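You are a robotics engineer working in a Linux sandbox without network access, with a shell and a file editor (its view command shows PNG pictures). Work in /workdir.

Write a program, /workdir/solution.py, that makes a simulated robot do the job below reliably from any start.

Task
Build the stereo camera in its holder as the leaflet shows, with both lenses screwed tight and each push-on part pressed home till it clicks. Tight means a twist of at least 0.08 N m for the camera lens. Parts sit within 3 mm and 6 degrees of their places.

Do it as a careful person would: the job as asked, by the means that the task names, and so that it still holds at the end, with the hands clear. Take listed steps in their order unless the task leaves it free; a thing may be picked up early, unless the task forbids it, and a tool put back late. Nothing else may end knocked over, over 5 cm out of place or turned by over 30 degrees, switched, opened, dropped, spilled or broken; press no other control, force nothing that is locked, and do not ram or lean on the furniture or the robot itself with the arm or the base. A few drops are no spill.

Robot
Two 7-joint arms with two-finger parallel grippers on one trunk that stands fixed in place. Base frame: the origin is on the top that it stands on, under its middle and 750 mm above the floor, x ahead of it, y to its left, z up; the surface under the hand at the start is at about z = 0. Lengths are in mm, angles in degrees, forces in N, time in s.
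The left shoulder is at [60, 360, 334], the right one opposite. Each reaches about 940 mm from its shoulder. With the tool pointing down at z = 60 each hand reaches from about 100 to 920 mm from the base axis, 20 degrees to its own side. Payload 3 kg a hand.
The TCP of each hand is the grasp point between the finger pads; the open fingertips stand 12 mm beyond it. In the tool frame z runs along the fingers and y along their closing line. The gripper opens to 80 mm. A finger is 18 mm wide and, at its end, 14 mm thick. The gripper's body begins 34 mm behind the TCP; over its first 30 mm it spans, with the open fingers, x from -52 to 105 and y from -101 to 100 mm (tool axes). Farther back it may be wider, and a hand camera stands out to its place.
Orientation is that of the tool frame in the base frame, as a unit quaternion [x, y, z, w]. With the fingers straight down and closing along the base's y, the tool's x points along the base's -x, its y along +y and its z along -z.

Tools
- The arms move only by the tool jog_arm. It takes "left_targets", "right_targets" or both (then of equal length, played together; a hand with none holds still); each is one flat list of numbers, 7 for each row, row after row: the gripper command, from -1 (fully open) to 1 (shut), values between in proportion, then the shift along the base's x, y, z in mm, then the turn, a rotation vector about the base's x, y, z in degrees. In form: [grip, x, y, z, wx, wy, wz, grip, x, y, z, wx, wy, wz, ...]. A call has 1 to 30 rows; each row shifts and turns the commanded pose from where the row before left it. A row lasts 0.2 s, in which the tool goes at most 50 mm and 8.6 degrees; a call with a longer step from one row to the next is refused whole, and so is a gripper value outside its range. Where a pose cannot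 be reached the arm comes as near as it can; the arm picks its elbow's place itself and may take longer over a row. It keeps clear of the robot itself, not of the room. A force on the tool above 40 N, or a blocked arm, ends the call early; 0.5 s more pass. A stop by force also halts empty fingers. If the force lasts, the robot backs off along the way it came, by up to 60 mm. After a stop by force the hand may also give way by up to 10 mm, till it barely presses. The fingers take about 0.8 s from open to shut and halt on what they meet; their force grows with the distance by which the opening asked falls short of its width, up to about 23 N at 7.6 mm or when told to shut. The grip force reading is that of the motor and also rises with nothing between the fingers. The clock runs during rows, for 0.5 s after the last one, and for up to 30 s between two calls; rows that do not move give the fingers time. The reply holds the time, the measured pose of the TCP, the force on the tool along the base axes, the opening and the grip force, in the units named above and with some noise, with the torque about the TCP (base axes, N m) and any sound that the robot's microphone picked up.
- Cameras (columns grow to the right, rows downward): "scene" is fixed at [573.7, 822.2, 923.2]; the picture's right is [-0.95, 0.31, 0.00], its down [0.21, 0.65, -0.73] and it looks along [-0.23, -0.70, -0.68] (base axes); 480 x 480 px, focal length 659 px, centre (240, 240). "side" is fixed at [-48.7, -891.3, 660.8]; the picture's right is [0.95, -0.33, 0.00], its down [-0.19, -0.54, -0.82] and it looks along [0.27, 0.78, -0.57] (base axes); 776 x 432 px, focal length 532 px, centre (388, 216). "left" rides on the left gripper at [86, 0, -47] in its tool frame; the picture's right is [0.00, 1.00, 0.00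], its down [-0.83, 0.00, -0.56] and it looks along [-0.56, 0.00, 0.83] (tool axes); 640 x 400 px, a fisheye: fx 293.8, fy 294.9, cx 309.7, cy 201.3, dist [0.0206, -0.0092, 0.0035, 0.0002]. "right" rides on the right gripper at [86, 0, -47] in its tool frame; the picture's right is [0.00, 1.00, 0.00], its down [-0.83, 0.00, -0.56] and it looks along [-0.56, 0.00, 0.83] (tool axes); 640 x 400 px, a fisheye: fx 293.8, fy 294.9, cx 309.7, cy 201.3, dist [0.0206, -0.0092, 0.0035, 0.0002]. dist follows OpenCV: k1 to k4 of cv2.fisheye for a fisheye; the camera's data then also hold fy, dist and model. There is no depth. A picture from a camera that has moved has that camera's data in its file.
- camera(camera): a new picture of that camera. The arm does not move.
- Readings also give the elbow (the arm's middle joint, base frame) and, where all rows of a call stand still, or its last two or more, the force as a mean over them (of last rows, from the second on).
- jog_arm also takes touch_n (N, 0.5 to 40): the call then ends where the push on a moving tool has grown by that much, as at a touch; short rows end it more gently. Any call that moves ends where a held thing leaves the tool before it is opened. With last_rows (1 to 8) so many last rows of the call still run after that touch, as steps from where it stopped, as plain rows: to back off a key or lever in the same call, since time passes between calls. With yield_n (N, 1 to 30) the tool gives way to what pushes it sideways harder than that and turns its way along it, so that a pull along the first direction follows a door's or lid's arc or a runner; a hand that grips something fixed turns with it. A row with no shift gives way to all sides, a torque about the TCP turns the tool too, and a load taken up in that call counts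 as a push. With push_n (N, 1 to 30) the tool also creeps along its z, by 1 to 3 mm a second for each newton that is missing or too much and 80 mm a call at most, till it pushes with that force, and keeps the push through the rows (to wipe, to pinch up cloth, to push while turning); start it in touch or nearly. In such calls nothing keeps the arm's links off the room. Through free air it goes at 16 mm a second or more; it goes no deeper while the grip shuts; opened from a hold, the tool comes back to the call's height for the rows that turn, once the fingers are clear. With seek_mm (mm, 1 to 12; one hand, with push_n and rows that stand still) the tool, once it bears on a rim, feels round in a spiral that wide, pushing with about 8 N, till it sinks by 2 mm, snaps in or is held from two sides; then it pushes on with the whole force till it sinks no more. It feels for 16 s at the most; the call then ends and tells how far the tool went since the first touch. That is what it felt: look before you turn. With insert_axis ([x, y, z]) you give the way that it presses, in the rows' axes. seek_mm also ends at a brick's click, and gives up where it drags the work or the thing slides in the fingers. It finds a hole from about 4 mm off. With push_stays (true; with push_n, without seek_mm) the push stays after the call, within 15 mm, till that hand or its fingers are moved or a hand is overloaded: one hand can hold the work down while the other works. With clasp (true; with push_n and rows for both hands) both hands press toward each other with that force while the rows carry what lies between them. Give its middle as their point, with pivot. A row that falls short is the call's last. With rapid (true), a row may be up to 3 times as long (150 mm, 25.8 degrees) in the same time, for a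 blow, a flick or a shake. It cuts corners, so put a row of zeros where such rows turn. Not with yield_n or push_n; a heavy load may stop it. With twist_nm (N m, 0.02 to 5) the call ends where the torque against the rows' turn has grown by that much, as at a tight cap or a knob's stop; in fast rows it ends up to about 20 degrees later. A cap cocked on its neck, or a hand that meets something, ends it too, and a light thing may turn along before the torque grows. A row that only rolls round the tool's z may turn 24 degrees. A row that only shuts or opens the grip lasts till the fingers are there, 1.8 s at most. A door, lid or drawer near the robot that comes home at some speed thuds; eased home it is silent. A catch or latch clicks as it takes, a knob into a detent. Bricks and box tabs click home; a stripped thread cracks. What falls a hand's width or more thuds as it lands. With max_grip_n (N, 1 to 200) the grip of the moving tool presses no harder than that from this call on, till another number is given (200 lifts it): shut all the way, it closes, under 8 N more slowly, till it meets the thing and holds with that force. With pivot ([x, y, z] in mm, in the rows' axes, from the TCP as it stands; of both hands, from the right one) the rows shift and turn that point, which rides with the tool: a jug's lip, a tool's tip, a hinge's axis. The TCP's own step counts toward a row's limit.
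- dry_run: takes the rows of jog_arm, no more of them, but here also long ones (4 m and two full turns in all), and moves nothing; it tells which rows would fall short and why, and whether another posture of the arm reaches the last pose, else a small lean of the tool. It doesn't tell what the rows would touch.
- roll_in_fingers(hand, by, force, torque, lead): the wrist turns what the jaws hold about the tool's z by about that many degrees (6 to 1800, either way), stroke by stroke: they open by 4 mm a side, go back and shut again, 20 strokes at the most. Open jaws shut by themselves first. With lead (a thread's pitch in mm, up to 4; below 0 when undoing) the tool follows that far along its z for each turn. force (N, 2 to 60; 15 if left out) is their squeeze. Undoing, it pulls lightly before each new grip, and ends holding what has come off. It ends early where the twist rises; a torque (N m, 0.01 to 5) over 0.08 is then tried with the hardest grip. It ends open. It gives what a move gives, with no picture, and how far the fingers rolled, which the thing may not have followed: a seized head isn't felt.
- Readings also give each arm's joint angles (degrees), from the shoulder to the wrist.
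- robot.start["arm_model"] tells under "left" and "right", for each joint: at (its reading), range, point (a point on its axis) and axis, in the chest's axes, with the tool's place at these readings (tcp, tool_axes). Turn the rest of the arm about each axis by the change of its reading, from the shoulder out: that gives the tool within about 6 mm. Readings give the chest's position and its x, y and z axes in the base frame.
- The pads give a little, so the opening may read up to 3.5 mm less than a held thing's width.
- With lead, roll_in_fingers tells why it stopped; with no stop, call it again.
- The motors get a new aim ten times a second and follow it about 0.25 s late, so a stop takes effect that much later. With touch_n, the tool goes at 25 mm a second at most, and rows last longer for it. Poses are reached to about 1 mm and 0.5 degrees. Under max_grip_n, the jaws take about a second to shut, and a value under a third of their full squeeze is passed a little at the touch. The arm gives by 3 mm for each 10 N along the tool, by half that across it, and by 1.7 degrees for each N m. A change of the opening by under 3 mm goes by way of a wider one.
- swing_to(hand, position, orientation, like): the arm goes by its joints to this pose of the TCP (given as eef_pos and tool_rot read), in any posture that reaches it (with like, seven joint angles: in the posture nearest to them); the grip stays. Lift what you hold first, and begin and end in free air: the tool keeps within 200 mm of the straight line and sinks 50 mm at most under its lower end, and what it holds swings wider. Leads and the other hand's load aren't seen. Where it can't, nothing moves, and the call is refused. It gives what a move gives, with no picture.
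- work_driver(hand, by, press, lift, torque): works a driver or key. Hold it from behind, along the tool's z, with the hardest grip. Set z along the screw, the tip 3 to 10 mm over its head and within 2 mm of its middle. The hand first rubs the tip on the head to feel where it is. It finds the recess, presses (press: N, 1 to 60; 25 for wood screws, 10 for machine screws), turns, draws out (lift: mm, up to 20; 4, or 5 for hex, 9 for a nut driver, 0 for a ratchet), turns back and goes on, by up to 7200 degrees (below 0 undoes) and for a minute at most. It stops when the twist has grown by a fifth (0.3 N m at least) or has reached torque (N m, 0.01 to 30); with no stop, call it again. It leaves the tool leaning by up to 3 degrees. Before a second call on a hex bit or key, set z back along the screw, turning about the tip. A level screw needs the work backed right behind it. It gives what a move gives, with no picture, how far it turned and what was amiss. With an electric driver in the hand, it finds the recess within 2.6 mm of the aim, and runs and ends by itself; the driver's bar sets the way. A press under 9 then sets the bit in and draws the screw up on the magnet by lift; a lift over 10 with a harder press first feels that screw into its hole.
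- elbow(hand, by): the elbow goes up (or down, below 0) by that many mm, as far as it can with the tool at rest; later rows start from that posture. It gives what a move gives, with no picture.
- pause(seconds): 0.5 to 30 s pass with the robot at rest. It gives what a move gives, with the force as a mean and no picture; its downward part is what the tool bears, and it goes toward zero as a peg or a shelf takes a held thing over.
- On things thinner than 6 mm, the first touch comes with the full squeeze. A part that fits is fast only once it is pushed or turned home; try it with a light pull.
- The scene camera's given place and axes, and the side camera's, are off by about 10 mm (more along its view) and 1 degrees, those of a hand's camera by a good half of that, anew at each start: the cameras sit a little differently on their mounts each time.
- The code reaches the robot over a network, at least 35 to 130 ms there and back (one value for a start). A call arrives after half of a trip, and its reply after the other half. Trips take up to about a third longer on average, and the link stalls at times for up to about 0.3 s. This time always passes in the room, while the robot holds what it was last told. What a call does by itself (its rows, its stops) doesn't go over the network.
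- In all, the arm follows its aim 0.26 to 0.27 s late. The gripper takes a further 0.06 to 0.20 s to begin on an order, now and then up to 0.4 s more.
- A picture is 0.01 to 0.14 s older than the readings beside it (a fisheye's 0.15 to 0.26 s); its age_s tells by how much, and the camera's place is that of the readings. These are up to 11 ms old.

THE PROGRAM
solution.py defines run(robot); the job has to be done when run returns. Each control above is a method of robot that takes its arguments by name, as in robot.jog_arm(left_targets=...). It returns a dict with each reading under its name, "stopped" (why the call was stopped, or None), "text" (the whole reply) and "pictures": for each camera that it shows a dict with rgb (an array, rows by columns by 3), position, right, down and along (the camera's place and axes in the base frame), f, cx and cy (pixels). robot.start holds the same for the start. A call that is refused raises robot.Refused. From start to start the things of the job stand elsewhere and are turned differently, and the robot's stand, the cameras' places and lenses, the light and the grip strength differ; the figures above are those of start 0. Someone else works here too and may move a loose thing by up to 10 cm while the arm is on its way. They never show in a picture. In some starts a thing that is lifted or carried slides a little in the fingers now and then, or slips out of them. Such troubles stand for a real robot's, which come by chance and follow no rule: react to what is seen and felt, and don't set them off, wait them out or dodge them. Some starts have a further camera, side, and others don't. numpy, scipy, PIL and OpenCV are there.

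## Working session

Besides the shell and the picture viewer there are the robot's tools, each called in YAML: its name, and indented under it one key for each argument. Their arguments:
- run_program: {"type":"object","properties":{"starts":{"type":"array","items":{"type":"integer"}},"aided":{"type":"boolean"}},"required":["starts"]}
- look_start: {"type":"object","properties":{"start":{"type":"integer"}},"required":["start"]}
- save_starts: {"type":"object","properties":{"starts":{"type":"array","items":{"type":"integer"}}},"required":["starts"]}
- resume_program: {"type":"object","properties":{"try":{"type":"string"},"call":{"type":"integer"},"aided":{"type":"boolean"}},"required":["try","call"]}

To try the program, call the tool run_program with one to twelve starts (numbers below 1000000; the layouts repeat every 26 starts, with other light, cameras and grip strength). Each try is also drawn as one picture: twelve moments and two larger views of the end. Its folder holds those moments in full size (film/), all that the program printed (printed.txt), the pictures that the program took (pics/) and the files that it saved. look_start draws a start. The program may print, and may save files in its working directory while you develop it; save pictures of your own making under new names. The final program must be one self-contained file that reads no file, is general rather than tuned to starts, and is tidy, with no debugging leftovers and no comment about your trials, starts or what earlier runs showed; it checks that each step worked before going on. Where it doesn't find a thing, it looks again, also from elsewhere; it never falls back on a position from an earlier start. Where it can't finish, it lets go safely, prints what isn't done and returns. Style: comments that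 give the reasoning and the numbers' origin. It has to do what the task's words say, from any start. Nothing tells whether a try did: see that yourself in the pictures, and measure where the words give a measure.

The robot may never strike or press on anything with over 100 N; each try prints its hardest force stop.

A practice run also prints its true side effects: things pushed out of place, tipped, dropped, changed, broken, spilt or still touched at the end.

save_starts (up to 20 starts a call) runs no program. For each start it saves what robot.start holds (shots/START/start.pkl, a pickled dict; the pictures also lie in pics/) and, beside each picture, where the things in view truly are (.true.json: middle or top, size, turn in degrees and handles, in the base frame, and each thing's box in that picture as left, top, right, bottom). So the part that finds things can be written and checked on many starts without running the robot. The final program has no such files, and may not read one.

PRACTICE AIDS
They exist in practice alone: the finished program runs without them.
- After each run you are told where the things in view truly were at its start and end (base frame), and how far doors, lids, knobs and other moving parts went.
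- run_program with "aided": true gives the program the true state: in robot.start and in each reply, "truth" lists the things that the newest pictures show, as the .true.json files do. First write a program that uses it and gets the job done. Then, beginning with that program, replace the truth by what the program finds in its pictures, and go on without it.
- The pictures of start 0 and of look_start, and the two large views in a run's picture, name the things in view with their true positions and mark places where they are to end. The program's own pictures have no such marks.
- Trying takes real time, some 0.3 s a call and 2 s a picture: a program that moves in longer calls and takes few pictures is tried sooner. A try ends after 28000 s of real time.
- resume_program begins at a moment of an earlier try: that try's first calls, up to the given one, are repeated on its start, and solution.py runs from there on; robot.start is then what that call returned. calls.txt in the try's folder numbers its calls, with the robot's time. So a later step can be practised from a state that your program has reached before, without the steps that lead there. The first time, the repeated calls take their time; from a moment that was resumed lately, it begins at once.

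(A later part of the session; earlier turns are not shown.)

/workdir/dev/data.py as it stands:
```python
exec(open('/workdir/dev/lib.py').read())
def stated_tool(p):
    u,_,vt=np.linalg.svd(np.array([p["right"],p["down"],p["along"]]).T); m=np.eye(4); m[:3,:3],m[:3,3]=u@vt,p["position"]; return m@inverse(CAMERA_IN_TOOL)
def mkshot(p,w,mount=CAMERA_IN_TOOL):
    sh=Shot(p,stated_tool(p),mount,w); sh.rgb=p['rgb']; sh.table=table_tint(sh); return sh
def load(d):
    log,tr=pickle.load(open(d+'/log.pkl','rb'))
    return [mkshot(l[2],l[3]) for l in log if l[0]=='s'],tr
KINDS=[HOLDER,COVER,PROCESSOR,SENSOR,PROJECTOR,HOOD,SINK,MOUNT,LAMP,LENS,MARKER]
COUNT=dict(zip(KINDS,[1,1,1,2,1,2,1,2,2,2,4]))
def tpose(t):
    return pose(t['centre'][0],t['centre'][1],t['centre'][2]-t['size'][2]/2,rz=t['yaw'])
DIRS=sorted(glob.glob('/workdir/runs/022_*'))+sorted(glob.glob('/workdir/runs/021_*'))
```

```bash
cd /workdir && ls runs | tail -30; grep -h "heard" runs/028_*/spy.txt | sed 's/.*heard/heard/' | cut -c1-140 | sed 's/[0-9.]\+/N/g' | sort | uniq -c | sort -rn | head -20; echo; grep -h "left the tool" runs/0*/spy.txt | cut -c1-420 | head; cat dev/summ.sh; cat dev/drops.py; cat dev/scene.py; cat dev/run_exp.py
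```

```text
025_start89
025_start90
025_start91
025_start92
025_start93
026_start94
026_start95
027_start95
028_start100
028_start101
028_start102
028_start103
028_start105
028_start116
028_start117
028_start121
028_start96
028_start97
028_start98
028_start99
029_start130
029_start131
029_start132
029_start133
029_start135
029_start136
029_start137
029_start140
029_start141
029_start142
     17 heard: snap | stopped in row N (right hand): the force on the tool changed by as much as 
     11 heard: snap | stopped in row N (left hand): the force on the tool changed by as much as w
      9 heard: snap | stopped in row N (right hand): it sank and bears again, or is held from tw
      7 heard: snap | stopped in row N (left hand): it sank and bears again, or is held from two 
      7 heard: snap | stopped in row N (left hand): it sank and bears again, or is held from two
      3 heard: snap | stopped in row N (right hand): it sank and bears again, or is held from two
      3 heard: snap
      1 heard: pop | stopped in row N (right hand): the force on the tool changed by as much as 
      1 heard: pop | stopped in row N (left hand): the force on the tool changed by as much as w

113 jog l 26 g1.00  t226 [315.3 516.3  76.5] yaw36 tip30 F [0.5 1.4 0.4] w 0.0 q [-58   8  24 154  -3  49   6] stopped in row 8 (left hand): the held thing left the tool; the commanded p
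<run_path>.Trouble: the left hand was stopped on its way: stopped in row 8 (left hand): the held thing left the tool; the commanded pose is now the measured one
#!/bin/bash
for d in runs/$1_*; do echo "== $d $(grep -h REAL $d/spy.txt) dry $(grep -c ' dry ' $d/spy.txt)"; grep -h "SLID\|SCREW\|DONE\|^[A-Za-z]*\(Error\|Trouble\|Lost\)\|slipped\|thud\|left the\|leaves" $d/spy.txt | cut -c1-230; done
exec(open('/workdir/dev/scene.py').read())
import glob,ast
def drop_cases():
    for d in sorted(glob.glob('/workdir/runs/029_start13[013567]')):
        D=pickle.load(open(d+'/scene.pkl','rb')); by={s[5]:s for s in D['shots']}; L=open(d+'/spy.txt').read().split('\n')
        for i,l in enumerate(L):
            if '# DROP' not in l or l.endswith('[]'): continue
            name=l.split('DROP ')[1].split(' tip')[0]; hand=np.array(re.search(r'hand \[(.*?)\]',l)[1].split(),float); c=ast.literal_eval(l[l.index('] [')+2:])
            t=min(c,key=lambda t:np.hypot(*(hand[:2]-t[0][:2]))); calls=[int(L[i-1].split()[0])]
            for m in L[i+1:]:
                if '# PLAN' in m or '# locate' in m or 'TROUBLE' in m or 'FAILED' in m or 'DROP' in m: break
                if re.match(r'\d+ camera',m): calls.append(int(m.split()[0]))
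            calls=[c for c in calls if by[c][3]<10]; shots=[]
            for c in calls:
                n,p,tool,w,tab,*more=by[c]; sh=Shot(p,tool,D['mounts'][n=='right'],w); sh.table=tab; sh.rgb=p['rgb']; sh.call=c; shots.append(sh)
            b=Bench(FakeRobot); b.holder=Thing(HOLDER,D['holder']); b.walls=D['walls']; b.things=[Thing(BYNAME[n],p) for n,p in D['things']]; b.rack=rack_under(b.things)
            before=by[calls[0]][6]; me=[k for k,x in enumerate(before) if x[0]==name and x[2] and apart(x[1],b.things[k].place)<8][-1:]
            b.things=[Thing(BYNAME[x[0]],x[1]) for k,x in enumerate(before) if k not in me]
            yield d[-3:],BYNAME[name],hand,np.array(t[0]),t[1],t[2],shots,b
if __name__=='__main__' and sys.argv[0].endswith('drops.py'):
    tiles=[]
    for run,k,hand,c,tilt,yaw,shots,b in drop_cases():
        s=shots[min(1,len(shots)-1)]
        if len(shots)<2: continue
        p=s.project(c); im=cv2.getRectSubPix(s.rgb[...,::-1].copy(),(110,110),(float(p[0]),float(p[1]))); im=cv2.resize(im,(180,180),interpolation=cv2.INTER_CUBIC)
        cv2.putText(im,'%s %d t%d'%(run,s.call,tilt),(2,12),0,.45,(255,255,255),1); tiles.append(im)
    tiles+=[tiles[0]*0]*(-len(tiles)%7); cv2.imwrite('/workdir/v/m.png',np.vstack([np.hstack(tiles[i:i+7]) for i in range(0,len(tiles),7)]))
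exec(open('/workdir/dev/data.py').read())
class FakeRobot:
    start=pickle.load(open('/workdir/shots/0/start.pkl','rb'))
def scene(d,fresh=False):
    D=pickle.load(open(d+'/scene.pkl','rb')); b=Bench(FakeRobot); shots=[]
    for h,m in zip(b.hands,D['mounts']):
        if not fresh: h.mount[:]=m
    for n,p,tool,w,tab,*more in D['shots']:
        sh=Shot(p,tool,b.hands[n=='right'].mount,w); sh.table=tab; sh.rgb=p['rgb']; sh.name=n; sh.more=more; shots.append(sh)
    return D,b,shots
def recal(b,shots,verbose=True):
    far=[s for s in shots if s.tool[2,3]>250]
    H=finds(far[:6],HOLDER,(PLAN_X>100)&(PLAN_X<520),2)[0][1]; out=[]
    for h in b.hands:
        mine=[min([s for s in far[:6] if s.name==h.name],key=lambda s:apart(s.camera,H))]+[s for s in shots if s.name==h.name and s.tool[2,3]<250]
        P=calibrate_on_holder(mine,H); d=inverse(CAMERA_IN_TOOL)@h.mount; out.append(P)
        if verbose: print('CAL',h.name,len(mine),P[:3,3],'%.2f'%yaw_of(P),d[:3,3],turn_between(np.eye(4),d))
    return out
BYNAME={k.name:k for k in KINDS}
def bench_of(d):
    D=pickle.load(open(d+'/scene.pkl','rb')); b=Bench(FakeRobot)
    b.holder=Thing(HOLDER,D['holder']); b.things=[Thing(BYNAME[n],p) for n,p in D['things']]; b.walls=D['walls']; b.rack=rack_under(b.things)
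    return b
def fmt(s): return '%s y%d t%d s%d h%d o%d c%.1f'%(s.hand.name[0],s.hand.polar(s.tool)[3],*s.grasp.hold[:3],s.opening-s.grasp.width,s.cost)
def fmt(s): return '%s y%d t%d s%d h%d o%d c%.1f'%(s.hand.name[0],s.hand.polar(s.tool)[3],*s.grasp.hold[:3],s.opening-s.grasp.width,s.cost)
def run(robot):
    global say
    spy=Spy(robot); say=lambda *a: spy.say('   #',*a); B=Builder(spy); b=B.bench; shots=[]
    look=Hand.look
    def look2(self):
        got=[]
        class R: 
            def camera(_,**kw):
                r=spy.camera(**kw); got.append(r); return r
        self.robot=R(); sh=look(self); self.robot=spy
        shots.append((self.name,got[0]['pictures'][self.name],sh.tool,self.opening,sh.table,spy.n,[(t.kind.name,t.place,t.seated,t.held) for t in b.things],got[0].get('truth'))); return sh
    Hand.look=look2
    check=Builder.check_load
    def check2(self,hand,thing,shot):
        P=shot.tool@thing.held@pose(z=thing.kind.size[2]/2)
        c=[t for t in getattr(spy,'seen',[]) if t['name']==thing.kind.name]
        if c:
            t=min(c,key=lambda t:np.linalg.norm(t['centre']-P[:3,3])); say('truth in hand',shot.tool[:3,:3].T@(t['centre']-P[:3,3]),'tilt',t['tilt'],'yaw %.0f'%wrap(t['yaw']-yaw_of(P),180))
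        check(self,hand,thing,shot)
    Builder.check_load=check2
    survey=Bench.survey; D={}
    def survey2(self):
        survey(self)
        say('SURVEY',self.holder.place[:2,3],'%.2f'%yaw_of(self.holder.place),[(inverse(CAMERA_IN_TOOL)@h.mount)[:3,3] for h in self.hands],'cpu %.0f'%time.process_time())
        D.update(mounts=[h.mount for h in b.hands],holder=b.holder.place,things=[(t.kind.name,t.place) for t in b.things],walls=b.walls)
    Bench.survey=survey2
    try: experiment(B,spy); say('DONE')
    except Exception:
        say('FAILED',traceback.format_exc())
        for h in b.hands: h.look()
    say('REAL %.0f cpu %.0f'%(time.time()-spy.t0,time.process_time()))
    pickle.dump(dict(D,shots=shots,truth=list(spy.truth.values())),open('scene.pkl','wb'))

def experiment(B,spy):
    import os
    start=int(os.getcwd().split('start')[-1]); b=B.bench; b.survey()
    (latch if start>=138 else drops)(B,spy,np.random.default_rng(start))
def drops(B,spy,rng):
    b=B.bench; gone=set()
    for step in STEPS[:6]+STEPS[7:]+STEPS[6:7]:
        for _ in step.seats:
            try:
                thing,plan=B.planner.next_move(step.kind,b.seats(step)[:1] if step.kind is not MARKER else b.seats(step)[_:_+1])
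                pick,put=plan[1:3]; hand=pick.hand; B.pick_up(thing,pick)
                rows=rows_through(hand.tool,b.way(hand,shifted(put.tool,z=step.entry+15),thing),hand.command,45.)
                i=rng.integers(1,max(2,len(rows)-2)); hand.aim_opening(thing.width+8)
                hand.jog(rows[:i]+[[hand.command,*r[1:]] for r in rows[i:i+3]]); at=hand.tool; thing.held=None; thing.seated=True
                spy.pause(seconds=3)
                b.travel(hand,tool_down(max(at[0,3],330),at[1,3],310,0,34)); hand.aim_opening(4); hand.jog(hand.still(3)); hand.look()
                c=[t for t in spy.seen if t['name']==thing.kind.name and not any(o is not thing and o.kind is thing.kind and np.hypot(*(o.place[:2,3]-t['centre'][:2]))<5 for o in b.things)]
                say('DROP',thing.kind.name,'tip',pick.grasp.hold[0],'row',i,len(rows),'hand',at[:3,3],[(t['centre'],t['tilt'],t['yaw']) for t in c])
                if not c: thing.place=pose(-50,0,0); continue
                t=min(c,key=lambda t:np.hypot(*(at[:2,3]-t['centre'][:2]))); thing.place=pose(*t['centre'][:2],max(0,t['centre'][2]-thing.kind.size[2]/2),rz=t['yaw'])
                if t['tilt']>8:
                    d,be=hand.polar(thing.place)[:2]
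                    for yaw in (-40,40):
                        v=hand.from_polar(d,be,110,yaw,30)
                        if strain(hand,v)+crowding(carry(v,hand_points(4)))<5 and b.relief().room(carry(v,hand_points(4)))>5 and hand.could_follow(b.way(hand,v)): b.travel(hand,v); hand.look()
            except Trouble as e:
                say('TROUBLE',e)
                for t in b.things: t.held=None
                for h in b.hands: h.set_opening(70); h.follow([shifted(h.tool,z=max(0,150-h.tool[2,3]))])
    b.overview(VIEWS)
def latch(B,spy,rng):
    b=B.bench
    def heard(h): return re.findall(r'heard: ([^|\n]*)',h.reply['text'])
    def push(h,f,tag):
        h.feel_toward(shifted(h.tool,z=-8),f,1.5); say('LATCH',tag,'push',f,heard(h),'z %.1f'%h.tool[2,3],'stopped' if h.reply['stopped'] else 'free'); return heard(h)
    def pull(h,f,tag):
        h.feel_toward(shifted(h.tool,z=2+f*.4),f,1.5); say('LATCH',tag,'pull',f,heard(h),'z %.1f'%h.tool[2,3],'stopped' if h.reply['stopped'] else 'free'); return not h.reply['stopped']
    sink=Builder.sink
    def sink2(self,hand,goal,step):
        gap=sink(self,hand,goal,step); tag=step.kind.name; say('LATCH',tag,'sunk',hand.clicks,'goal %.1f'%goal[2,3]); home=hand.tool
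        for f in (2,4,7,10,15):
            if pull(hand,f,tag) or heard(hand): break
        for f in (5,10,14):
            for _ in range(2):
                if push(hand,f,tag): break
            else: continue
            break
        popped=False
        for tilt in (1,2,3):
            hand.jog([[1,0,0,0,*(hand.tool[:3,0]*1.0)]]); say('LATCH',tag,'tilt',tilt,heard(hand))
            if heard(hand) or push(hand,14,tag): popped=True; break
        hand.jog([[1,0,0,0,*turn_between(hand.tool,home)]]); say('LATCH',tag,'level',heard(hand))
        if popped and not heard(hand):
            for lift in (0,0,2,5,10):
                if lift: hand.jog([[1,0,0,lift,0,0,0]]); say('LATCH',tag,'lift',lift,heard(hand)); hand.feel_toward(shifted(hand.tool,z=-lift),5,2.); say('LATCH',tag,'down',heard(hand))
                if heard(hand) or push(hand,10,tag): break
        pull(hand,2,tag); push(hand,5,tag)
        return gap
    Builder.sink=sink2
    for step in (STEPS[0],STEPS[1],STEPS[6],STEPS[7],STEPS[8]): B.do_step(step)
```

```bash
cd /workdir && dev/summ.sh 028 | cut -c1-220; sed -n '/PLAN processor/,/PLAN heat/p' runs/028_start99/spy.txt | cut -c1-260
```

```text
== runs/028_start100    # REAL 1433 cpu 104 dry 169
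   # SCREW l y55 t0 s0 h32 o16 c0.4 120
   # SCREWED 1093.0 2
   # SCREW r y60 t0 s0 h32 o16 c0.4 120
   # SCREWED 1093.0 2
   # SLID [ 1.37  0.07 -1.09]
   # DONE
== runs/028_start101    # REAL 1255 cpu 80 dry 90
   # SCREW r y64 t0 s0 h32 o16 c0.4 120
   # SCREWED 1090.0 2
   # SCREW l y57 t0 s0 h32 o16 c0.4 120
   # SCREWED 1045.0 2
   # DONE
== runs/028_start102    # REAL 334 cpu 66 dry 8
    try: B.build(); say('DONE')
== runs/028_start103    # REAL 1106 cpu 73 dry 97
   # SCREW r y136 t0 s0 h32 o16 c0.9 120
   # SCREWED 1091.0 2
   # SCREW r y66 t0 s0 h32 o16 c0.4 120
   # SCREWED 1084.0 2
    try: B.build(); say('DONE')
== runs/028_start105    # REAL 377 cpu 51 dry 32
113 jog l 26 g1.00  t226 [315.3 516.3  76.5] yaw36 tip30 F [0.5 1.4 0.4] w 0.0 q [-58   8  24 154  -3  49   6] stopped in row 8 (left hand): the held thing left the tool; the commanded p
    try: B.build(); say('DONE')
<run_path>.Trouble: the left hand was stopped on its way: stopped in row 8 (left hand): the held thing left the tool; the commanded pose is now the measured one
== runs/028_start116    # REAL 1448 cpu 101 dry 184
   # SLID [-1.99  0.03  4.66]
   # SCREW r y136 t0 s0 h32 o16 c0.9 120
   # SCREWED 1051.0 2
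   # SCREW r y66 t0 s0 h32 o16 c0.4 120
   # SCREWED 1083.0 2
   # SLID [-3.82 -0.05  3.54]
    try: B.build(); say('DONE')
== runs/028_start117    # REAL 134 cpu 20 dry 6
    try: B.build(); say('DONE')
== runs/028_start121    # REAL 484 cpu 71 dry 35
    try: B.build(); say('DONE')
== runs/028_start96    # REAL 1360 cpu 104 dry 159
   # SCREW l y56 t0 s0 h32 o16 c0.4 120
   # SCREWED 1052.0 2
   # SCREW r y60 t0 s0 h32 o16 c0.4 120
   # SCREWED 1044.0 2
   # SLID [-5.11  0.17  2.52]
   # DONE
== runs/028_start97    # REAL 1229 cpu 76 dry 86
   # SLID [ 1.23  0.03 -0.87]
   # SLID [-0.36  0.02  4.75]
   # SCREW r y64 t0 s0 h32 o16 c0.4 120
   # SCREWED 1094.0 2
   # SCREW l y57 t0 s0 h32 o16 c0.4 120
   # SCREWED 1094.0 2
   # DONE
== runs/028_start98    # REAL 1512 cpu 117 dry 183
   # SLID [-0.09  0.05  0.56]
   # SCREW r y64 t0 s0 h32 o16 c0.4 120
   # SCREWED 1093.0 2
   # SCREW l y57 t0 s0 h32 o16 c0.4 120
   # SCREWED 1084.0 2
   # SLID [-3.51  0.23  5.1 ]
   # DONE
== runs/028_start99    # REAL 1404 cpu 108 dry 147
   # SCREW r y136 t0 s0 h32 o16 c0.9 120
   # SCREWED 1044.0 2
   # SCREW r y66 t0 s0 h32 o16 c0.4 120
   # SCREWED 1084.0 2
   # SLID [ 1.28  0.02 -1.08]
   # SLID [ 1.17  0.   -0.95]
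   # DONE
   # PLAN processor module [185.63 434.03] l y-35 t40 s8 h17 o16 c11.6 > l y26 t40 s8 h17 o16 c6.5 > r y55 t0 s0 h14 o16 c0.7 > r y108 t0 s0 h14 o10 c1.0 [200. -72.]
59 dry left 21 every row is in reach
60 jog l 30 g-0.92  t136 [193.6 433.4  63.4] yaw-7 tip40 F [-0.1  0.9  0.9] w 76.6 q [-51   0  34 174 -21  46  -4] 
61 jog l 1 g-0.92  t137 [193.7 433.5  63.5] yaw-7 tip40 F [-0.3 -0.4 -0.3] w 76.6 q [-51   0  34 174 -21  46  -4] 
62 camera left
   # locate processor module [184.92 433.71] moved [-0.71 -0.32] yaw -112.0 share 0.88
63 jog l 5 g-0.92 {'touch_n': 6} t139 [192.7 432.   42.1] yaw-7 tip40 F [-0.2  0.  -0.3] w 76.6 q [-52   8  31 172 -31  43   4] 
64 jog l 5 g-0.92 {'touch_n': 6} t141 [191.4 433.1  16.6] yaw-7 tip40 F [ 0.1 -0.4 -0.2] w 76.6 q [-50  16  25 169 -42  41  12] 
65 jog l 1 g-0.92  t142 [192.4 433.6  17.3] yaw-7 tip40 F [-0.6  0.5  0. ] w 76.6 q [-50  16  25 169 -41  41  12] 
66 jog l 1 g1.00  t143 [192.5 433.7  17.5] yaw-7 tip40 F [0.1 0.1 0.5] w 53.2 q [-50  16  25 169 -41  41  12] 
67 camera left
   # locate processor module [183.02 433.19] moved [-1.9  -0.52] yaw -112.7 share 0.15
   # held [-0.37 -0.92 -0.29] [-0.   -0.08  0.33]
   # bias [ 2.38 -0.11 -0.89] [0.   1.13 0.  ] share 0.15
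68 dry left 27 every row is in reach
69 jog l 30 g1.00  t150 [248.3 -52.1  53.5] yaw-43 tip40 F [ 0.  -0.8 -0.5] w 53.2 q [ 14  48  49 115 -22  72  36] 
70 jog l 4 g1.00  t152 [206.3 -78.4  33.7] yaw-45 tip40 F [-0.1 -0.3 -0.5] w 53.2 q [ 20  52  48 113 -23  71  39] 
71 jog l 7 g1.00 {'touch_n': 2} t154 [205.6 -77.7  17.5] yaw-45 tip40 F [ 0.9 -0.4  0.3] w 53.2 q [ 21  54  47 113 -24  70  39] stopped in row 7 (left hand): the force on the tool changed by as much as w
72 jog l 1 g-0.92  t155 [205.6 -77.7  17.4] yaw-45 tip40 F [-0.4  0.4  0.1] w 76.5 q [ 21  54  47 113 -24  70  39] 
73 jog l 3 g-0.92  t156 [205.9 -77.2  62.3] yaw-45 tip40 F [-0.9  0.6 -0.7] w 76.5 q [ 18  48  50 114 -20  73  38] 
74 jog l 30 g-0.92  t163 [430.6 461.3 351.9] yaw28 tip19 F [-1.5 -0.5  0.2] w 76.5 q [-53 -22  32 132  13  85   0] 
75 jog l 18 g-0.92  t167 [ 59.7 677.7 601.8] yaw90 tip0 F [-1.1  0.4  0.7] w 76.5 q [-83 -37  -4 113  -2 104   3] 
76 dry right 18 every row is in reach
77 dry right 25 every row is in reach
   # PLAN processor module [199.63 -73.02] r y55 t0 s0 h14 o16 c0.8 > r y108 t0 s0 h14 o10 c1.0 [249.38 190.27]
78 dry right 18 every row is in reach
79 jog r 25 g-0.75  t174 [199.3 -72.4  58.3] yaw119 tip0 F [0.4 0.6 0.2] w 70.6 q [ 26   8  29 167 -32   7 -33] 
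80 camera right
   # locate processor module [194.78 -67.49] moved [-4.86  5.53] yaw -134.8 share 0.95
81 jog r 25 g-0.75  t180 [ 366.  -454.   599.9] yaw-17 tip-0 F [-0.2  0.2  0.3] w 70.6 q [-32 -37   8 113   6 104  -7] 
82 jog l 20 g0.90  t185 [330.6 470.8 307.2] yaw-0 tip34 F [-0.2  0.9  0.2] w 4.5 q [-47 -26  29 144  -1  90 -24] 
83 camera left
84 jog l 11 g0.90  t188 [439.7 280.7 311.3] yaw0 tip34 F [-0.4 -0.2 -1. ] w 4.5 q [-36  -7  44 125   8  94   4] 
85 camera left
86 jog l 8 g0.90  t190 [331.4  91.9 309.6] yaw-0 tip34 F [-0.5  0.3 -1.1] w 4.5 q [-26 -19  57 131  30  93  17] 
87 camera left
88 jog l 30 g0.90  t197 [202.3 654.3 544.7] yaw73 tip7 F [ 0.2 -0.4 -0.3] w 4.5 q [-67 -34   2 119   2 102   7] 
89 jog l 9 g0.90  t200 [ 57.6 678.6 601.4] yaw90 tip-0 F [0.3 0.1 0.1] w 4.5 q [-75 -37  -8 113  -6 104   7] 
90 jog r 16 g0.90  t204 [ 331.1 -470.2  310.6] yaw0 tip34 F [0.2 0.  0.6] w 4.0 q [-28 -23  11 143  -6  91 -17] 
91 camera right
92 jog r 11 g0.90  t207 [ 440.2 -279.   310.3] yaw0 tip34 F [-0.5  1.1 -0.4] w 4.0 q [-16  -5  25 125   6  93   6] 
93 camera right
94 jog r 8 g0.90  t209 [328.8 -91.4 308.6] yaw0 tip34 F [ 0.7 -0.8  0.4] w 4.0 q [ -7 -14  40 132  25  90  22] 
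95 camera right
96 jog r 21 g0.90  t232 [ 366.1 -451.9  600.6] yaw-17 tip0 F [-0.2 -0.3  0.2] w 4.0 q [-24 -37   4 113   2 104  -3] 
97 dry right 18 every row is in reach
98 dry right 25 every row is in reach
   # PLAN processor module [194.21 -67.01] r y69 t0 s0 h14 o16 c0.6 > r y108 t0 s0 h14 o10 c1.0 [249.38 190.27]
99 dry right 18 every row is in reach
100 jog r 25 g-0.75  t239 [194.3 -69.2  58.8] yaw135 tip0 F [ 0.3  0.2 -0.1] w 69.7 q [ 39   6  20 168 -23   6 -53] 
101 camera right
   # locate processor module [194.97 -67.89] moved [ 0.76 -0.89] yaw -135.0 share 0.98
102 jog r 4 g-0.75 {'touch_n': 6} t240 [195.8 -67.4  40.5] yaw135 tip-0 F [ 0.   0.4 -0.8] w 69.7 q [ 46  12  10 166 -33   4 -46] 
103 jog r 6 g-0.75 {'touch_n': 6} t242 [194.8 -67.7  14.9] yaw135 tip0 F [0.4 0.5 0.6] w 69.7 q [ 61  18  -5 163 -40  -2 -40] 
104 jog r 1 g1.00  t244 [194.8 -67.7  15. ] yaw135 tip0 F [ 0.8 -0.3  0.4] w 53.5 q [ 60  18  -5 163 -40  -2 -40] 
105 camera right
   # locate processor module [194.21 -68.18] moved [-0.76 -0.28] yaw -135.4 share 0.85
   # held [-0.08  0.75  0.5 ] [-0.26 -0.02  0.44]
   # bias [-0.14  0.43  0.72] [ 0.   -0.25 -0.  ] share 0.83
106 dry right 13 every row is in reach
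107 jog r 11 g1.00  t247 [248.9 191.   59.1] yaw-180 tip0 F [-0.3  0.2 -0.1] w 53.5 q [ 40  36  30 118 -32  34 -87] 
108 camera right
   # truth in hand [-0.49 -0.11  0.2 ] tilt 0 yaw 0
   # load [ 0.69  0.07 -0.36] [-0.    0.22 -0.  ] share 0.80
   # load [ 0.69  0.07 -0.36] [-0.    0.22 -0.  ] share 0.80
   # refit holder [ 0.62  1.   -0.14 -0.03] share 0.93 [0.08 0.05 0.07 0.02]
109 jog r 1 g1.00  t248 [250.7 189.4  54.7] yaw180 tip-0 F [ 0.  -1.1  0.4] w 53.5 q [ 40  37  30 118 -33  33 -87] 
110 jog r 2 g1.00 {'touch_n': 5} t249 [251.1 189.2  48.3] yaw180 tip0 F [ 0.4 -0.3 -1. ] w 53.5 q [ 41  38  29 117 -33  34 -87] 
111 jog r 1 g1.00 {'touch_n': 5} t250 [250.2 190.5  44. ] yaw180 tip-0 F [ 0.3  0.3 -0.1] w 53.5 q [ 41  38  29 117 -34  33 -86] 
112 jog r 4 g1.00 {'touch_n': 5} t252 [250.7 189.6  35.3] yaw-180 tip0 F [0.6 0.  1.3] w 53.5 q [ 41  39  28 117 -34  32 -86] heard: snap | stopped in row 4 (right hand): the force on the tool changed by as much as 
113 jog r 6 g1.00 {'touch_n': 14.0} t253 [250.6 189.6  35.2] yaw180 tip-0 F [ 0.7 -0.8  0.8] w 53.5 q [ 41  39  28 117 -34  32 -86] stopped in row 5 (right hand): the force on the tool changed by as much as 
   # sunk gap 0.20 off [ 0.14 -0.05] stalls 0
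   # clicks 1
114 jog r 1 g-0.60  t254 [250.6 189.6  35.2] yaw-180 tip0 F [1.1 0.8 0.6] w 64.5 q [ 41  39  28 117 -34  32 -86] 
115 jog r 3 g-0.60  t256 [249.2 189.8  80.8] yaw-180 tip0 F [ 0.5  0.8 -0.1] w 64.5 q [ 38  34  32 119 -31  36 -88] 
116 camera right
   # SEATED processor module gap 0.20 [ 0.06 -0.15  1.07  0.26  0.51 -0.24] share 0.90 [0.08 0.22 0.22 0.3  0.47 0.34]
117 jog r 30 g-0.60  t264 [ 431.4 -360.7  498.6] yaw21 tip-0 F [-0.1  1.  -0.5] w 64.5 q [-12 -34   8 126   5  87 -26] 
118 jog r 9 g-0.60  t266 [ 369.4 -455.3  599.4] yaw-17 tip-1 F [ 0.4  0.4 -0.7] w 64.5 q [-25 -36   5 113   3 103  -4] 
119 dry left 21 every row is in reach
120 dry left 23 every row is in reach
   # PLAN pattern projector [123.58 504.33] l y-6 t48 s0 h24 o16 c2.6 > l y-3 t48 s0 h24 o10 c2.6 [249.38 190.27]
121 dry left 21 every row is in reach
122 jog l 30 g0.15  t274 [123.4 503.1  68.6] yaw60 tip48 F [-0.7 -0.4  0.6] w 34.6 q [-60   6  -3 166  -3  56  -1] 
123 jog l 1 g0.15  t274 [123.4 503.2  68.5] yaw60 tip48 F [-0.3  0.2  0.3] w 34.6 q [-60   6  -3 166  -3  56  -1] 
124 camera left
   # locate pattern projector [123.03 503.76] moved [-0.55 -0.57] yaw -0.0 share 0.86
125 jog l 4 g0.15 {'touch_n': 6} t276 [121.5 505.2  48.6] yaw60 tip48 F [0.  0.  0.3] w 34.6 q [-60  11  -3 165  -3  53  -1] 
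126 jog l 5 g0.15 {'touch_n': 6} t278 [124.3 503.5  25. ] yaw60 tip48 F [0.6 0.3 0.1] w 34.6 q [-60  17  -3 164  -2  48  -1] 
127 jog l 1 g0.15  t278 [124.6 503.5  25.1] yaw60 tip48 F [ 0.7  0.3 -0.5] w 34.6 q [-60  17  -3 164  -2  48  -1] 
128 jog l 1 g0.15  t279 [121.6 503.9  23.6] yaw60 tip48 F [ 1.1 -0.7  0. ] w 34.6 q [-60  17  -3 164  -3  47  -1] 
129 jog l 1 g0.15  t280 [122.3 504.1  24.4] yaw60 tip48 F [-0.6 -0.2  0.6] w 34.6 q [-60  17  -3 164  -2  48  -1] 
130 jog l 1 g1.00  t281 [122.4 504.1  24.3] yaw60 tip48 F [ 0.7  0.4 -1. ] w 16.8 q [-60  17  -3 163  -3  48  -1] 
131 camera left
   # locate pattern projector [122.06 504.  ] moved [-0.97  0.24] yaw -0.0 share 0.97
   # held [-0.05  0.25  0.39] [ 0.19 -0.2   0.29]
   # bias [ 1.62  0.11 -0.23] [-0.   -0.47 -0.  ] share 0.99
132 dry left 23 every row is in reach
133 jog l 30 g1.00  t288 [319.1 211.3 171.5] yaw-33 tip48 F [0.5 0.2 0.1] w 16.8 q [-10   5  41 141  -4  83   1] 
134 jog l 7 g1.00  t290 [250.6 190.9  80. ] yaw-45 tip48 F [ 0.8 -0.1 -0.3] w 16.8 q [ -7  19  46 148 -16  68  11] 
135 camera left
   # truth in hand [-0.6   0.32  0.11] tilt 1 yaw -79
   # load [-0.14 -0.01  0.04] [-0.   -0.21 -0.  ] share 0.99
   # load [-2.59 -0.01 -0.55] [-0.   -9.75 -0.  ] share 0.86
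   # refit holder [-0.02  0.08  0.32  0.1 ] share 0.97 [0.16 0.04 0.14 0.04]
136 jog l 1 g1.00  t292 [249.7 190.6  77.6] yaw-45 tip48 F [-0.2 -0.2 -0.2] w 16.8 q [ -6  20  46 148 -16  68  12] 
137 jog l 2 g1.00 {'touch_n': 5} t293 [249.  189.2  71.1] yaw-45 tip48 F [-0.2 -0.4  0.3] w 16.8 q [ -5  21  45 148 -17  67  13] 
138 jog l 1 g1.00 {'touch_n': 5} t294 [250.6 189.8  67.6] yaw-45 tip48 F [-0.3  0.  -0.3] w 16.8 q [ -5  22  44 148 -18  67  13] 
139 jog l 5 g1.00 {'touch_n': 5} t295 [249.9 190.4  56.6] yaw-45 tip49 F [ 0.6 -1.  -2.1] w 16.9 q [ -4  25  42 147 -19  66  14] heard: snap | stopped in row 5 (left hand): the force on the tool changed by as much as w
140 jog l 6 g1.00 {'touch_n': 14.0} t297 [249.9 190.4  56.6] yaw-45 tip48 F [0.2 1.1 1.7] w 16.9 q [ -4  25  42 147 -19  66  14] stopped in row 4 (left hand): the force on the tool changed by as much as w
   # sunk gap 0.80 off [0.32 0.22] stalls 0
   # clicks 1
141 jog l 1 g0.30  t298 [249.9 190.4  56.5] yaw-45 tip48 F [-0.7  0.  -1.4] w 27.9 q [ -4  25  42 147 -19  66  14] 
142 jog l 3 g0.30  t299 [249.4 190.1 102.1] yaw-45 tip48 F [-0.4 -0.1 -0.5] w 27.9 q [ -7  14  48 149 -12  71   8] 
143 camera left
   # SEATED pattern projector gap 0.80 [-0.38  0.13  2.12  0.12 -0.35 -0.  ] share 1.00 [0.15 0.15 0.78 0.33 0.33 2.  ]
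144 jog l 30 g0.30  t306 [131.3 668.8 550.2] yaw76 tip5 F [ 0.  -0.8  0.1] w 27.9 q [-65 -38  -8 120  -4 102   5] 
145 jog l 5 g0.30  t308 [ 60.7 680.9 598.9] yaw90 tip-0 F [ 0.6 -0.4 -0.5] w 27.9 q [-69 -38 -12 113  -7 104   9] 
146 swi l 1 g0.00 {'hand': 'left', 'position': [60.00000000000002, 680.0, 600.0], 'like': [-90.0, -38.0, 0.0, 113.0, 0.0, 105.0, 0.0], 'orientation': [-0.7071067811865475, 0.7071067811865475, 4.3297802811774664e-17, 4.3297802811774664e-17]} t309 [ 60.  679.9 5
147 dry left 19 every row is in reach
148 dry left 23 every row is in reach
   # PLAN heat sink [263.1  566.96] l y14 t30 s0 h17 o16 c1.1 > l y-3 t30 s0 h17 o10 c1.3 [249.38 190.27]
```

```bash
cd /workdir && cat dev/vslide.py dev/data.py dev/lib.py dev/show.py dev/tab.py; sed -n '/PLAN tracking/,$p' runs/028_start116/spy.txt | cut -c1-250 | tail -42
```

```text
exec(open('/workdir/dev/scene.py').read())
import glob
np.set_printoptions(suppress=True,precision=1,linewidth=200)
out=[]
for d in sorted(glob.glob('/workdir/runs/028_*')):
    D=pickle.load(open(d+'/scene.pkl','rb'))
    if 'mounts' not in D: continue
    S=D['shots']
    for i,s in enumerate(S):
        h=[t for t in s[6] if t[3] is not None]
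        if not h or s[3]<3: continue
        k=BYNAME[h[0][0]]; held=h[0][3]
        a,b=[Shot(x[1],x[2],D['mounts'][x[0]=='right'],x[3]) for x in (S[i-1],s)]
        P=b.tool@held@pose(z=k.size[2]/2); c=[t for t in s[7] or [] if t['name']==k.name]
        tr=min((np.array(t['centre'])-P[:3,3] for t in c),key=np.linalg.norm) if c else np.full(3,np.nan)
        tr=pose(rz=-yaw_of(b.tool))[:3,:3]@tr if np.linalg.norm(tr)<12 else np.full(3,np.nan)
        out.append((d[-3:],s[5],k.name,held,a,b,tr))
pickle.dump([(o[0],o[1],o[2],o[3],o[6]) for o in out],open('/tmp/sl.pkl','wb'))
for run,call,name,held,a,b,tr in out:
    k=BYNAME[name]; looked,sh0=fit_in_hand(a,k,held); down=b.tool[:3,:3].T@(0,0,-1); sg=Sighting(b,k.shape)
    sl=np.arange(-2,14.1,0.5); tri=np.array([pose(*(v*down)) for v in sl])
    s0=sl[sg.search(inverse(b.mount)@looked,inverse(looked)@tri@looked,0.5).argmax()]
    R=[]
    for st in (0,s0):
        u,share,e=fit([sg],lambda u:[inverse(b.mount)@pose(*((st+u[0])*down))@looked],[2]); R.append((st+u[0],share))
    l3,sh3=fit_in_hand(b,k,pose(*(s0*down))@looked); s3=pose(rz=-yaw_of(b.tool))[:3,:3]@b.tool[:3,:3]@(l3@inverse(looked))[:3,3]
    tip=math.degrees(math.atan2(b.tool[2,0],-b.tool[2,2]))
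    if max(abs(R[0][0]),abs(R[1][0]))>0.8 or sh3>max(R[0][1],R[1][1])+.06 or np.abs(tr).max()>2 or R[0][1]<.6: print(run,call,name[-8:],'tip %.0f'%tip,'truth',tr,'pick %.2f'%sh0,'1dof %.1f %.2f | %.1f %.2f'%(*R[0],*R[1]),'3dof',s3,'%.1f %.2f'%(turn_between(looked,l3)[1],sh3))
print(len(out))
exec(open('/workdir/dev/lib.py').read())
def stated_tool(p):
    u,_,vt=np.linalg.svd(np.array([p["right"],p["down"],p["along"]]).T); m=np.eye(4); m[:3,:3],m[:3,3]=u@vt,p["position"]; return m@inverse(CAMERA_IN_TOOL)
def mkshot(p,w,mount=CAMERA_IN_TOOL):
    sh=Shot(p,stated_tool(p),mount,w); sh.rgb=p['rgb']; sh.table=table_tint(sh); return sh
def load(d):
    log,tr=pickle.load(open(d+'/log.pkl','rb'))
    return [mkshot(l[2],l[3]) for l in log if l[0]=='s'],tr
KINDS=[HOLDER,COVER,PROCESSOR,SENSOR,PROJECTOR,HOOD,SINK,MOUNT,LAMP,LENS,MARKER]
COUNT=dict(zip(KINDS,[1,1,1,2,1,2,1,2,2,2,4]))
def tpose(t):
    return pose(t['centre'][0],t['centre'][1],t['centre'][2]-t['size'][2]/2,rz=t['yaw'])
DIRS=sorted(glob.glob('/workdir/runs/022_*'))+sorted(glob.glob('/workdir/runs/021_*'))
import glob, pickle, json, sys, os
for _f in sorted(glob.glob('/workdir/src/[0-8]*.py')):
    exec(compile(open(_f).read(), _f, 'exec'))
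say=lambda *a: None
np.set_printoptions(suppress=True, precision=2, linewidth=200)
def grid(ims,cols,f):
    ims=list(ims)
    while len(ims)%cols: ims.append(np.zeros_like(ims[0]))
    cv2.imwrite(f,np.vstack([np.hstack(ims[i:i+cols]) for i in range(0,len(ims),cols)])[:,:,::-1])
def overlay(s,seen,n=380,label='',pad=12,gamma=.75):
    pts,found,nor,w=s.match(seen,1.5); px=s.shot.pixels(carry(seen,pts))
    if len(px)==0: return np.zeros((n,n,3),np.uint8)
    c=(px.min(0)+px.max(0))/2; size=(px.max(0)-px.min(0)).max()+2*pad; k=n/size
    A=np.array([[-k,0,n/2+k*c[0]],[0,-k,n/2+k*c[1]]])
    im=cv2.warpAffine(s.shot.rgb,A,(n,n),flags=cv2.INTER_CUBIC); im=(255*(im/255.)**gamma).astype(np.uint8)
    for p,f,ww in zip(px,found,w):
        q=A@[*p,1]; ok=ww>0 and np.linalg.norm(p-f)<1
        cv2.circle(im,(int(q[0]*16),int(q[1]*16)),20,(0,255,0) if ok else (255,0,255),-1,cv2.LINE_AA,4)
    cv2.putText(im,label,(3,n-6),0,.45,(255,255,255),1)
    return im
# usage: show.py run call[:crop] ... ; draws believed outlines in red
exec(open('/workdir/dev/scene.py').read())
d='/workdir/runs/'+sys.argv[1]; D=pickle.load(open(d+'/scene.pkl','rb')); ims=[]
for a in sys.argv[2:]:
    c=int(a.rstrip('zn')); n,p,tool,w,tab,call,things,truth=next(s for s in D['shots'] if s[5]==c)
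    sh=Shot(p,tool,D['mounts'][n=='right'] if 'mounts' in D else CAMERA_IN_TOOL,w); z=2 if 'z' in a else 1
    im=cv2.resize(p['rgb'][...,::-1],None,fx=z,fy=z,interpolation=cv2.INTER_CUBIC).copy()
    for k,P,seated,held in things if 'n' not in a else ():
        P=tool@held if held is not None else P
        for q in Sighting(sh,BYNAME[k].shape).outline(inverse(sh.camera)@P)[1]: cv2.circle(im,tuple(np.rint(q*z+(z-1)/2).astype(int)),0,(0,0,255),-1)
    if z==2: im=im[400:,320:960].copy()
    cv2.putText(im,str(c),(5,20),0,.6,(255,255,255),2); ims.append(im)
if len(ims)%2: ims.append(ims[0]*0)
cv2.imwrite('/workdir/v/m.png',np.vstack([np.hstack(ims[i:i+2]) for i in range(0,len(ims),2)]))
import sys,glob,re,numpy as np,collections
np.set_printoptions(suppress=True,precision=1,linewidth=200)
num=lambda s:[float(x) for x in re.findall(r'-?\d+\.?\d*(?:e-?\d+)?',s)]
T=collections.defaultdict(list)
for d in sorted(sum([glob.glob('/workdir/runs/%s_*'%a) for a in sys.argv[1].split(',')],[])):
    cur=None
    for l in open(d+'/spy.txt'):
        if '# PLAN' in l: cur=dict(run=d.split('_start')[-1],plan=re.sub(r'\[.*?\]','',l.split('PLAN')[1]).strip(),seek=0)
        if cur is None: continue
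        if 'seek_mm' in l: cur['seek']+=1
        if '# truth in hand' in l: cur['truth']=num(l)[:3]
        if '# refit' in l: cur['refit']=num(l)[:5]
        if '# sunk' in l: cur['sunk']=num(l)
        if '# clicks' in l: cur['clicks']=num(l)[0]
        if '# SEATED' in l: cur['fit']=num(l); T[l.split('SEATED')[1].split('gap')[0].strip()].append(cur); cur=None
for k,v in T.items():
    S=np.array([c['sunk'][:4] for c in v]); F=np.array([c['fit'][:8] for c in v])
    print(k,len(v),'gap %.1f±%.1f'%(S[:,0].mean(),S[:,0].std()),'off rms %.2f max %.1f'%(np.sqrt((S[:,1:3]**2).sum(1).mean()),np.hypot(*S[:,1:3].T).max()),'stalls',np.bincount(S[:,3].astype(int)),'seeks',sum(c['seek'] for c in v),'clicks',np.bincount([int(c['clicks']) for c in v]),'| fit z %.1f±%.1f tilt max %.1f share min %.2f'%(F[:,3].mean(),F[:,3].std(),np.hypot(F[:,4],F[:,5]).max(),F[:,7].min()))
    for c in v:
        if c['sunk'][3]>=int(sys.argv[2]) or abs(c['sunk'][0])>2 or c['fit'][7]<.6 or abs(c['fit'][3])>1.6: print('     ',c['run'],c['plan'][len(k):][-26:],'sunk',np.array(c['sunk']),'refit',np.array(c['refit']),'truth',np.array(c.get('truth',0)),'fit',np.array(c['fit'][1:6]),c['fit'][7])
694 jog l 2 g1.00 {'touch_n': 5} t1332 [263.   64.2  76.4] yaw-45 tip0 F [ 0.5 -0.1  0.1] w 14.2 q [-14  13  60 160 -42  17  41] stopped in row 2 (left hand): the force on the tool changed by as much as w
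695 jog l 6 g1.00 {'touch_n': 14.0} t1334 [264.6  62.8  71.8] yaw-45 tip0 F [ 3.1 -3.   9.9] w 14.3 q [-12  15  56 159 -45  17  43] 
   # sunk gap -3.60 off [-1.7  -5.46] stalls 2
   # clicks 0
696 jog l 1 g0.45  t1336 [264.5  62.8  71.9] yaw-45 tip0 F [ 0.3  0.7 -0.1] w 22.5 q [-11  15  56 159 -45  17  43] 
697 jog l 3 g0.45  t1337 [263.1  65.3 112. ] yaw-45 tip0 F [0.3 0.2 0. ] w 22.5 q [-51  12  99 162 -32  23  34] 
698 camera left
   # SEATED tracking marker gap -3.60 [-0.03  0.01 -0.81  0.02 -0.17  0.  ] share 0.24 [0.36 0.37 1.06 1.51 1.54 2.  ]
699 jog l 30 g0.45  t1344 [245.3 631.  485.1] yaw58 tip-0 F [ 0.3 -0.2 -0.3] w 22.5 q [-146   78  140  128  -45  117   57] 
700 jog l 11 g0.45  t1347 [ 58.8 681.  599.9] yaw90 tip-0 F [ 0.1 -0.1  0.2] w 22.5 q [-157   76  151  105  -46  139   67] 
701 swing_to REFUSED it found no way there; nothing moved
   # FAILED Traceback (most recent call last):
  File "solution.py", line 1594, in run
    try: B.build(); say('DONE')
         ~~~~~~~^^
  File "solution.py", line 1536, in build
    self.bench.park_both()
    ~~~~~~~~~~~~~~~~~~~~^^
  File "solution.py", line 1003, in park_both
    self.park(hand)
    ~~~~~~~~~^^^^^^
  File "solution.py", line 999, in park
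    hand.straighten()
    ~~~~~~~~~~~~~~~^^
  File "solution.py", line 734, in straighten
    self.note(self.robot.swing_to(hand=self.name, position=self.rest[:3, 3].tolist(), like=posture,
              ~~~~~~~~~~~~~~~~~~~^^^^^^^^^^^^^^^^^^^^^^^^^^^^^^^^^^^^^^^^^^^^^^^^^^^^^^^^^^^^^^^^^^
                                  orientation=Rotation.from_matrix(self.rest[:3, :3]).as_quat().tolist()))
                                  ^^^^^^^^^^^^^^^^^^^^^^^^^^^^^^^^^^^^^^^^^^^^^^^^^^^^^^^^^^^^^^^^^^^^^^^
  File "solution.py", line 1552, in call
    try: r=f(**kw)
           ~^^^^^^
           ~~~~~~~~~~~~^^
Refused: it found no way there; nothing moved

702 camera left
703 camera right
   # REAL 1448 cpu 101
```

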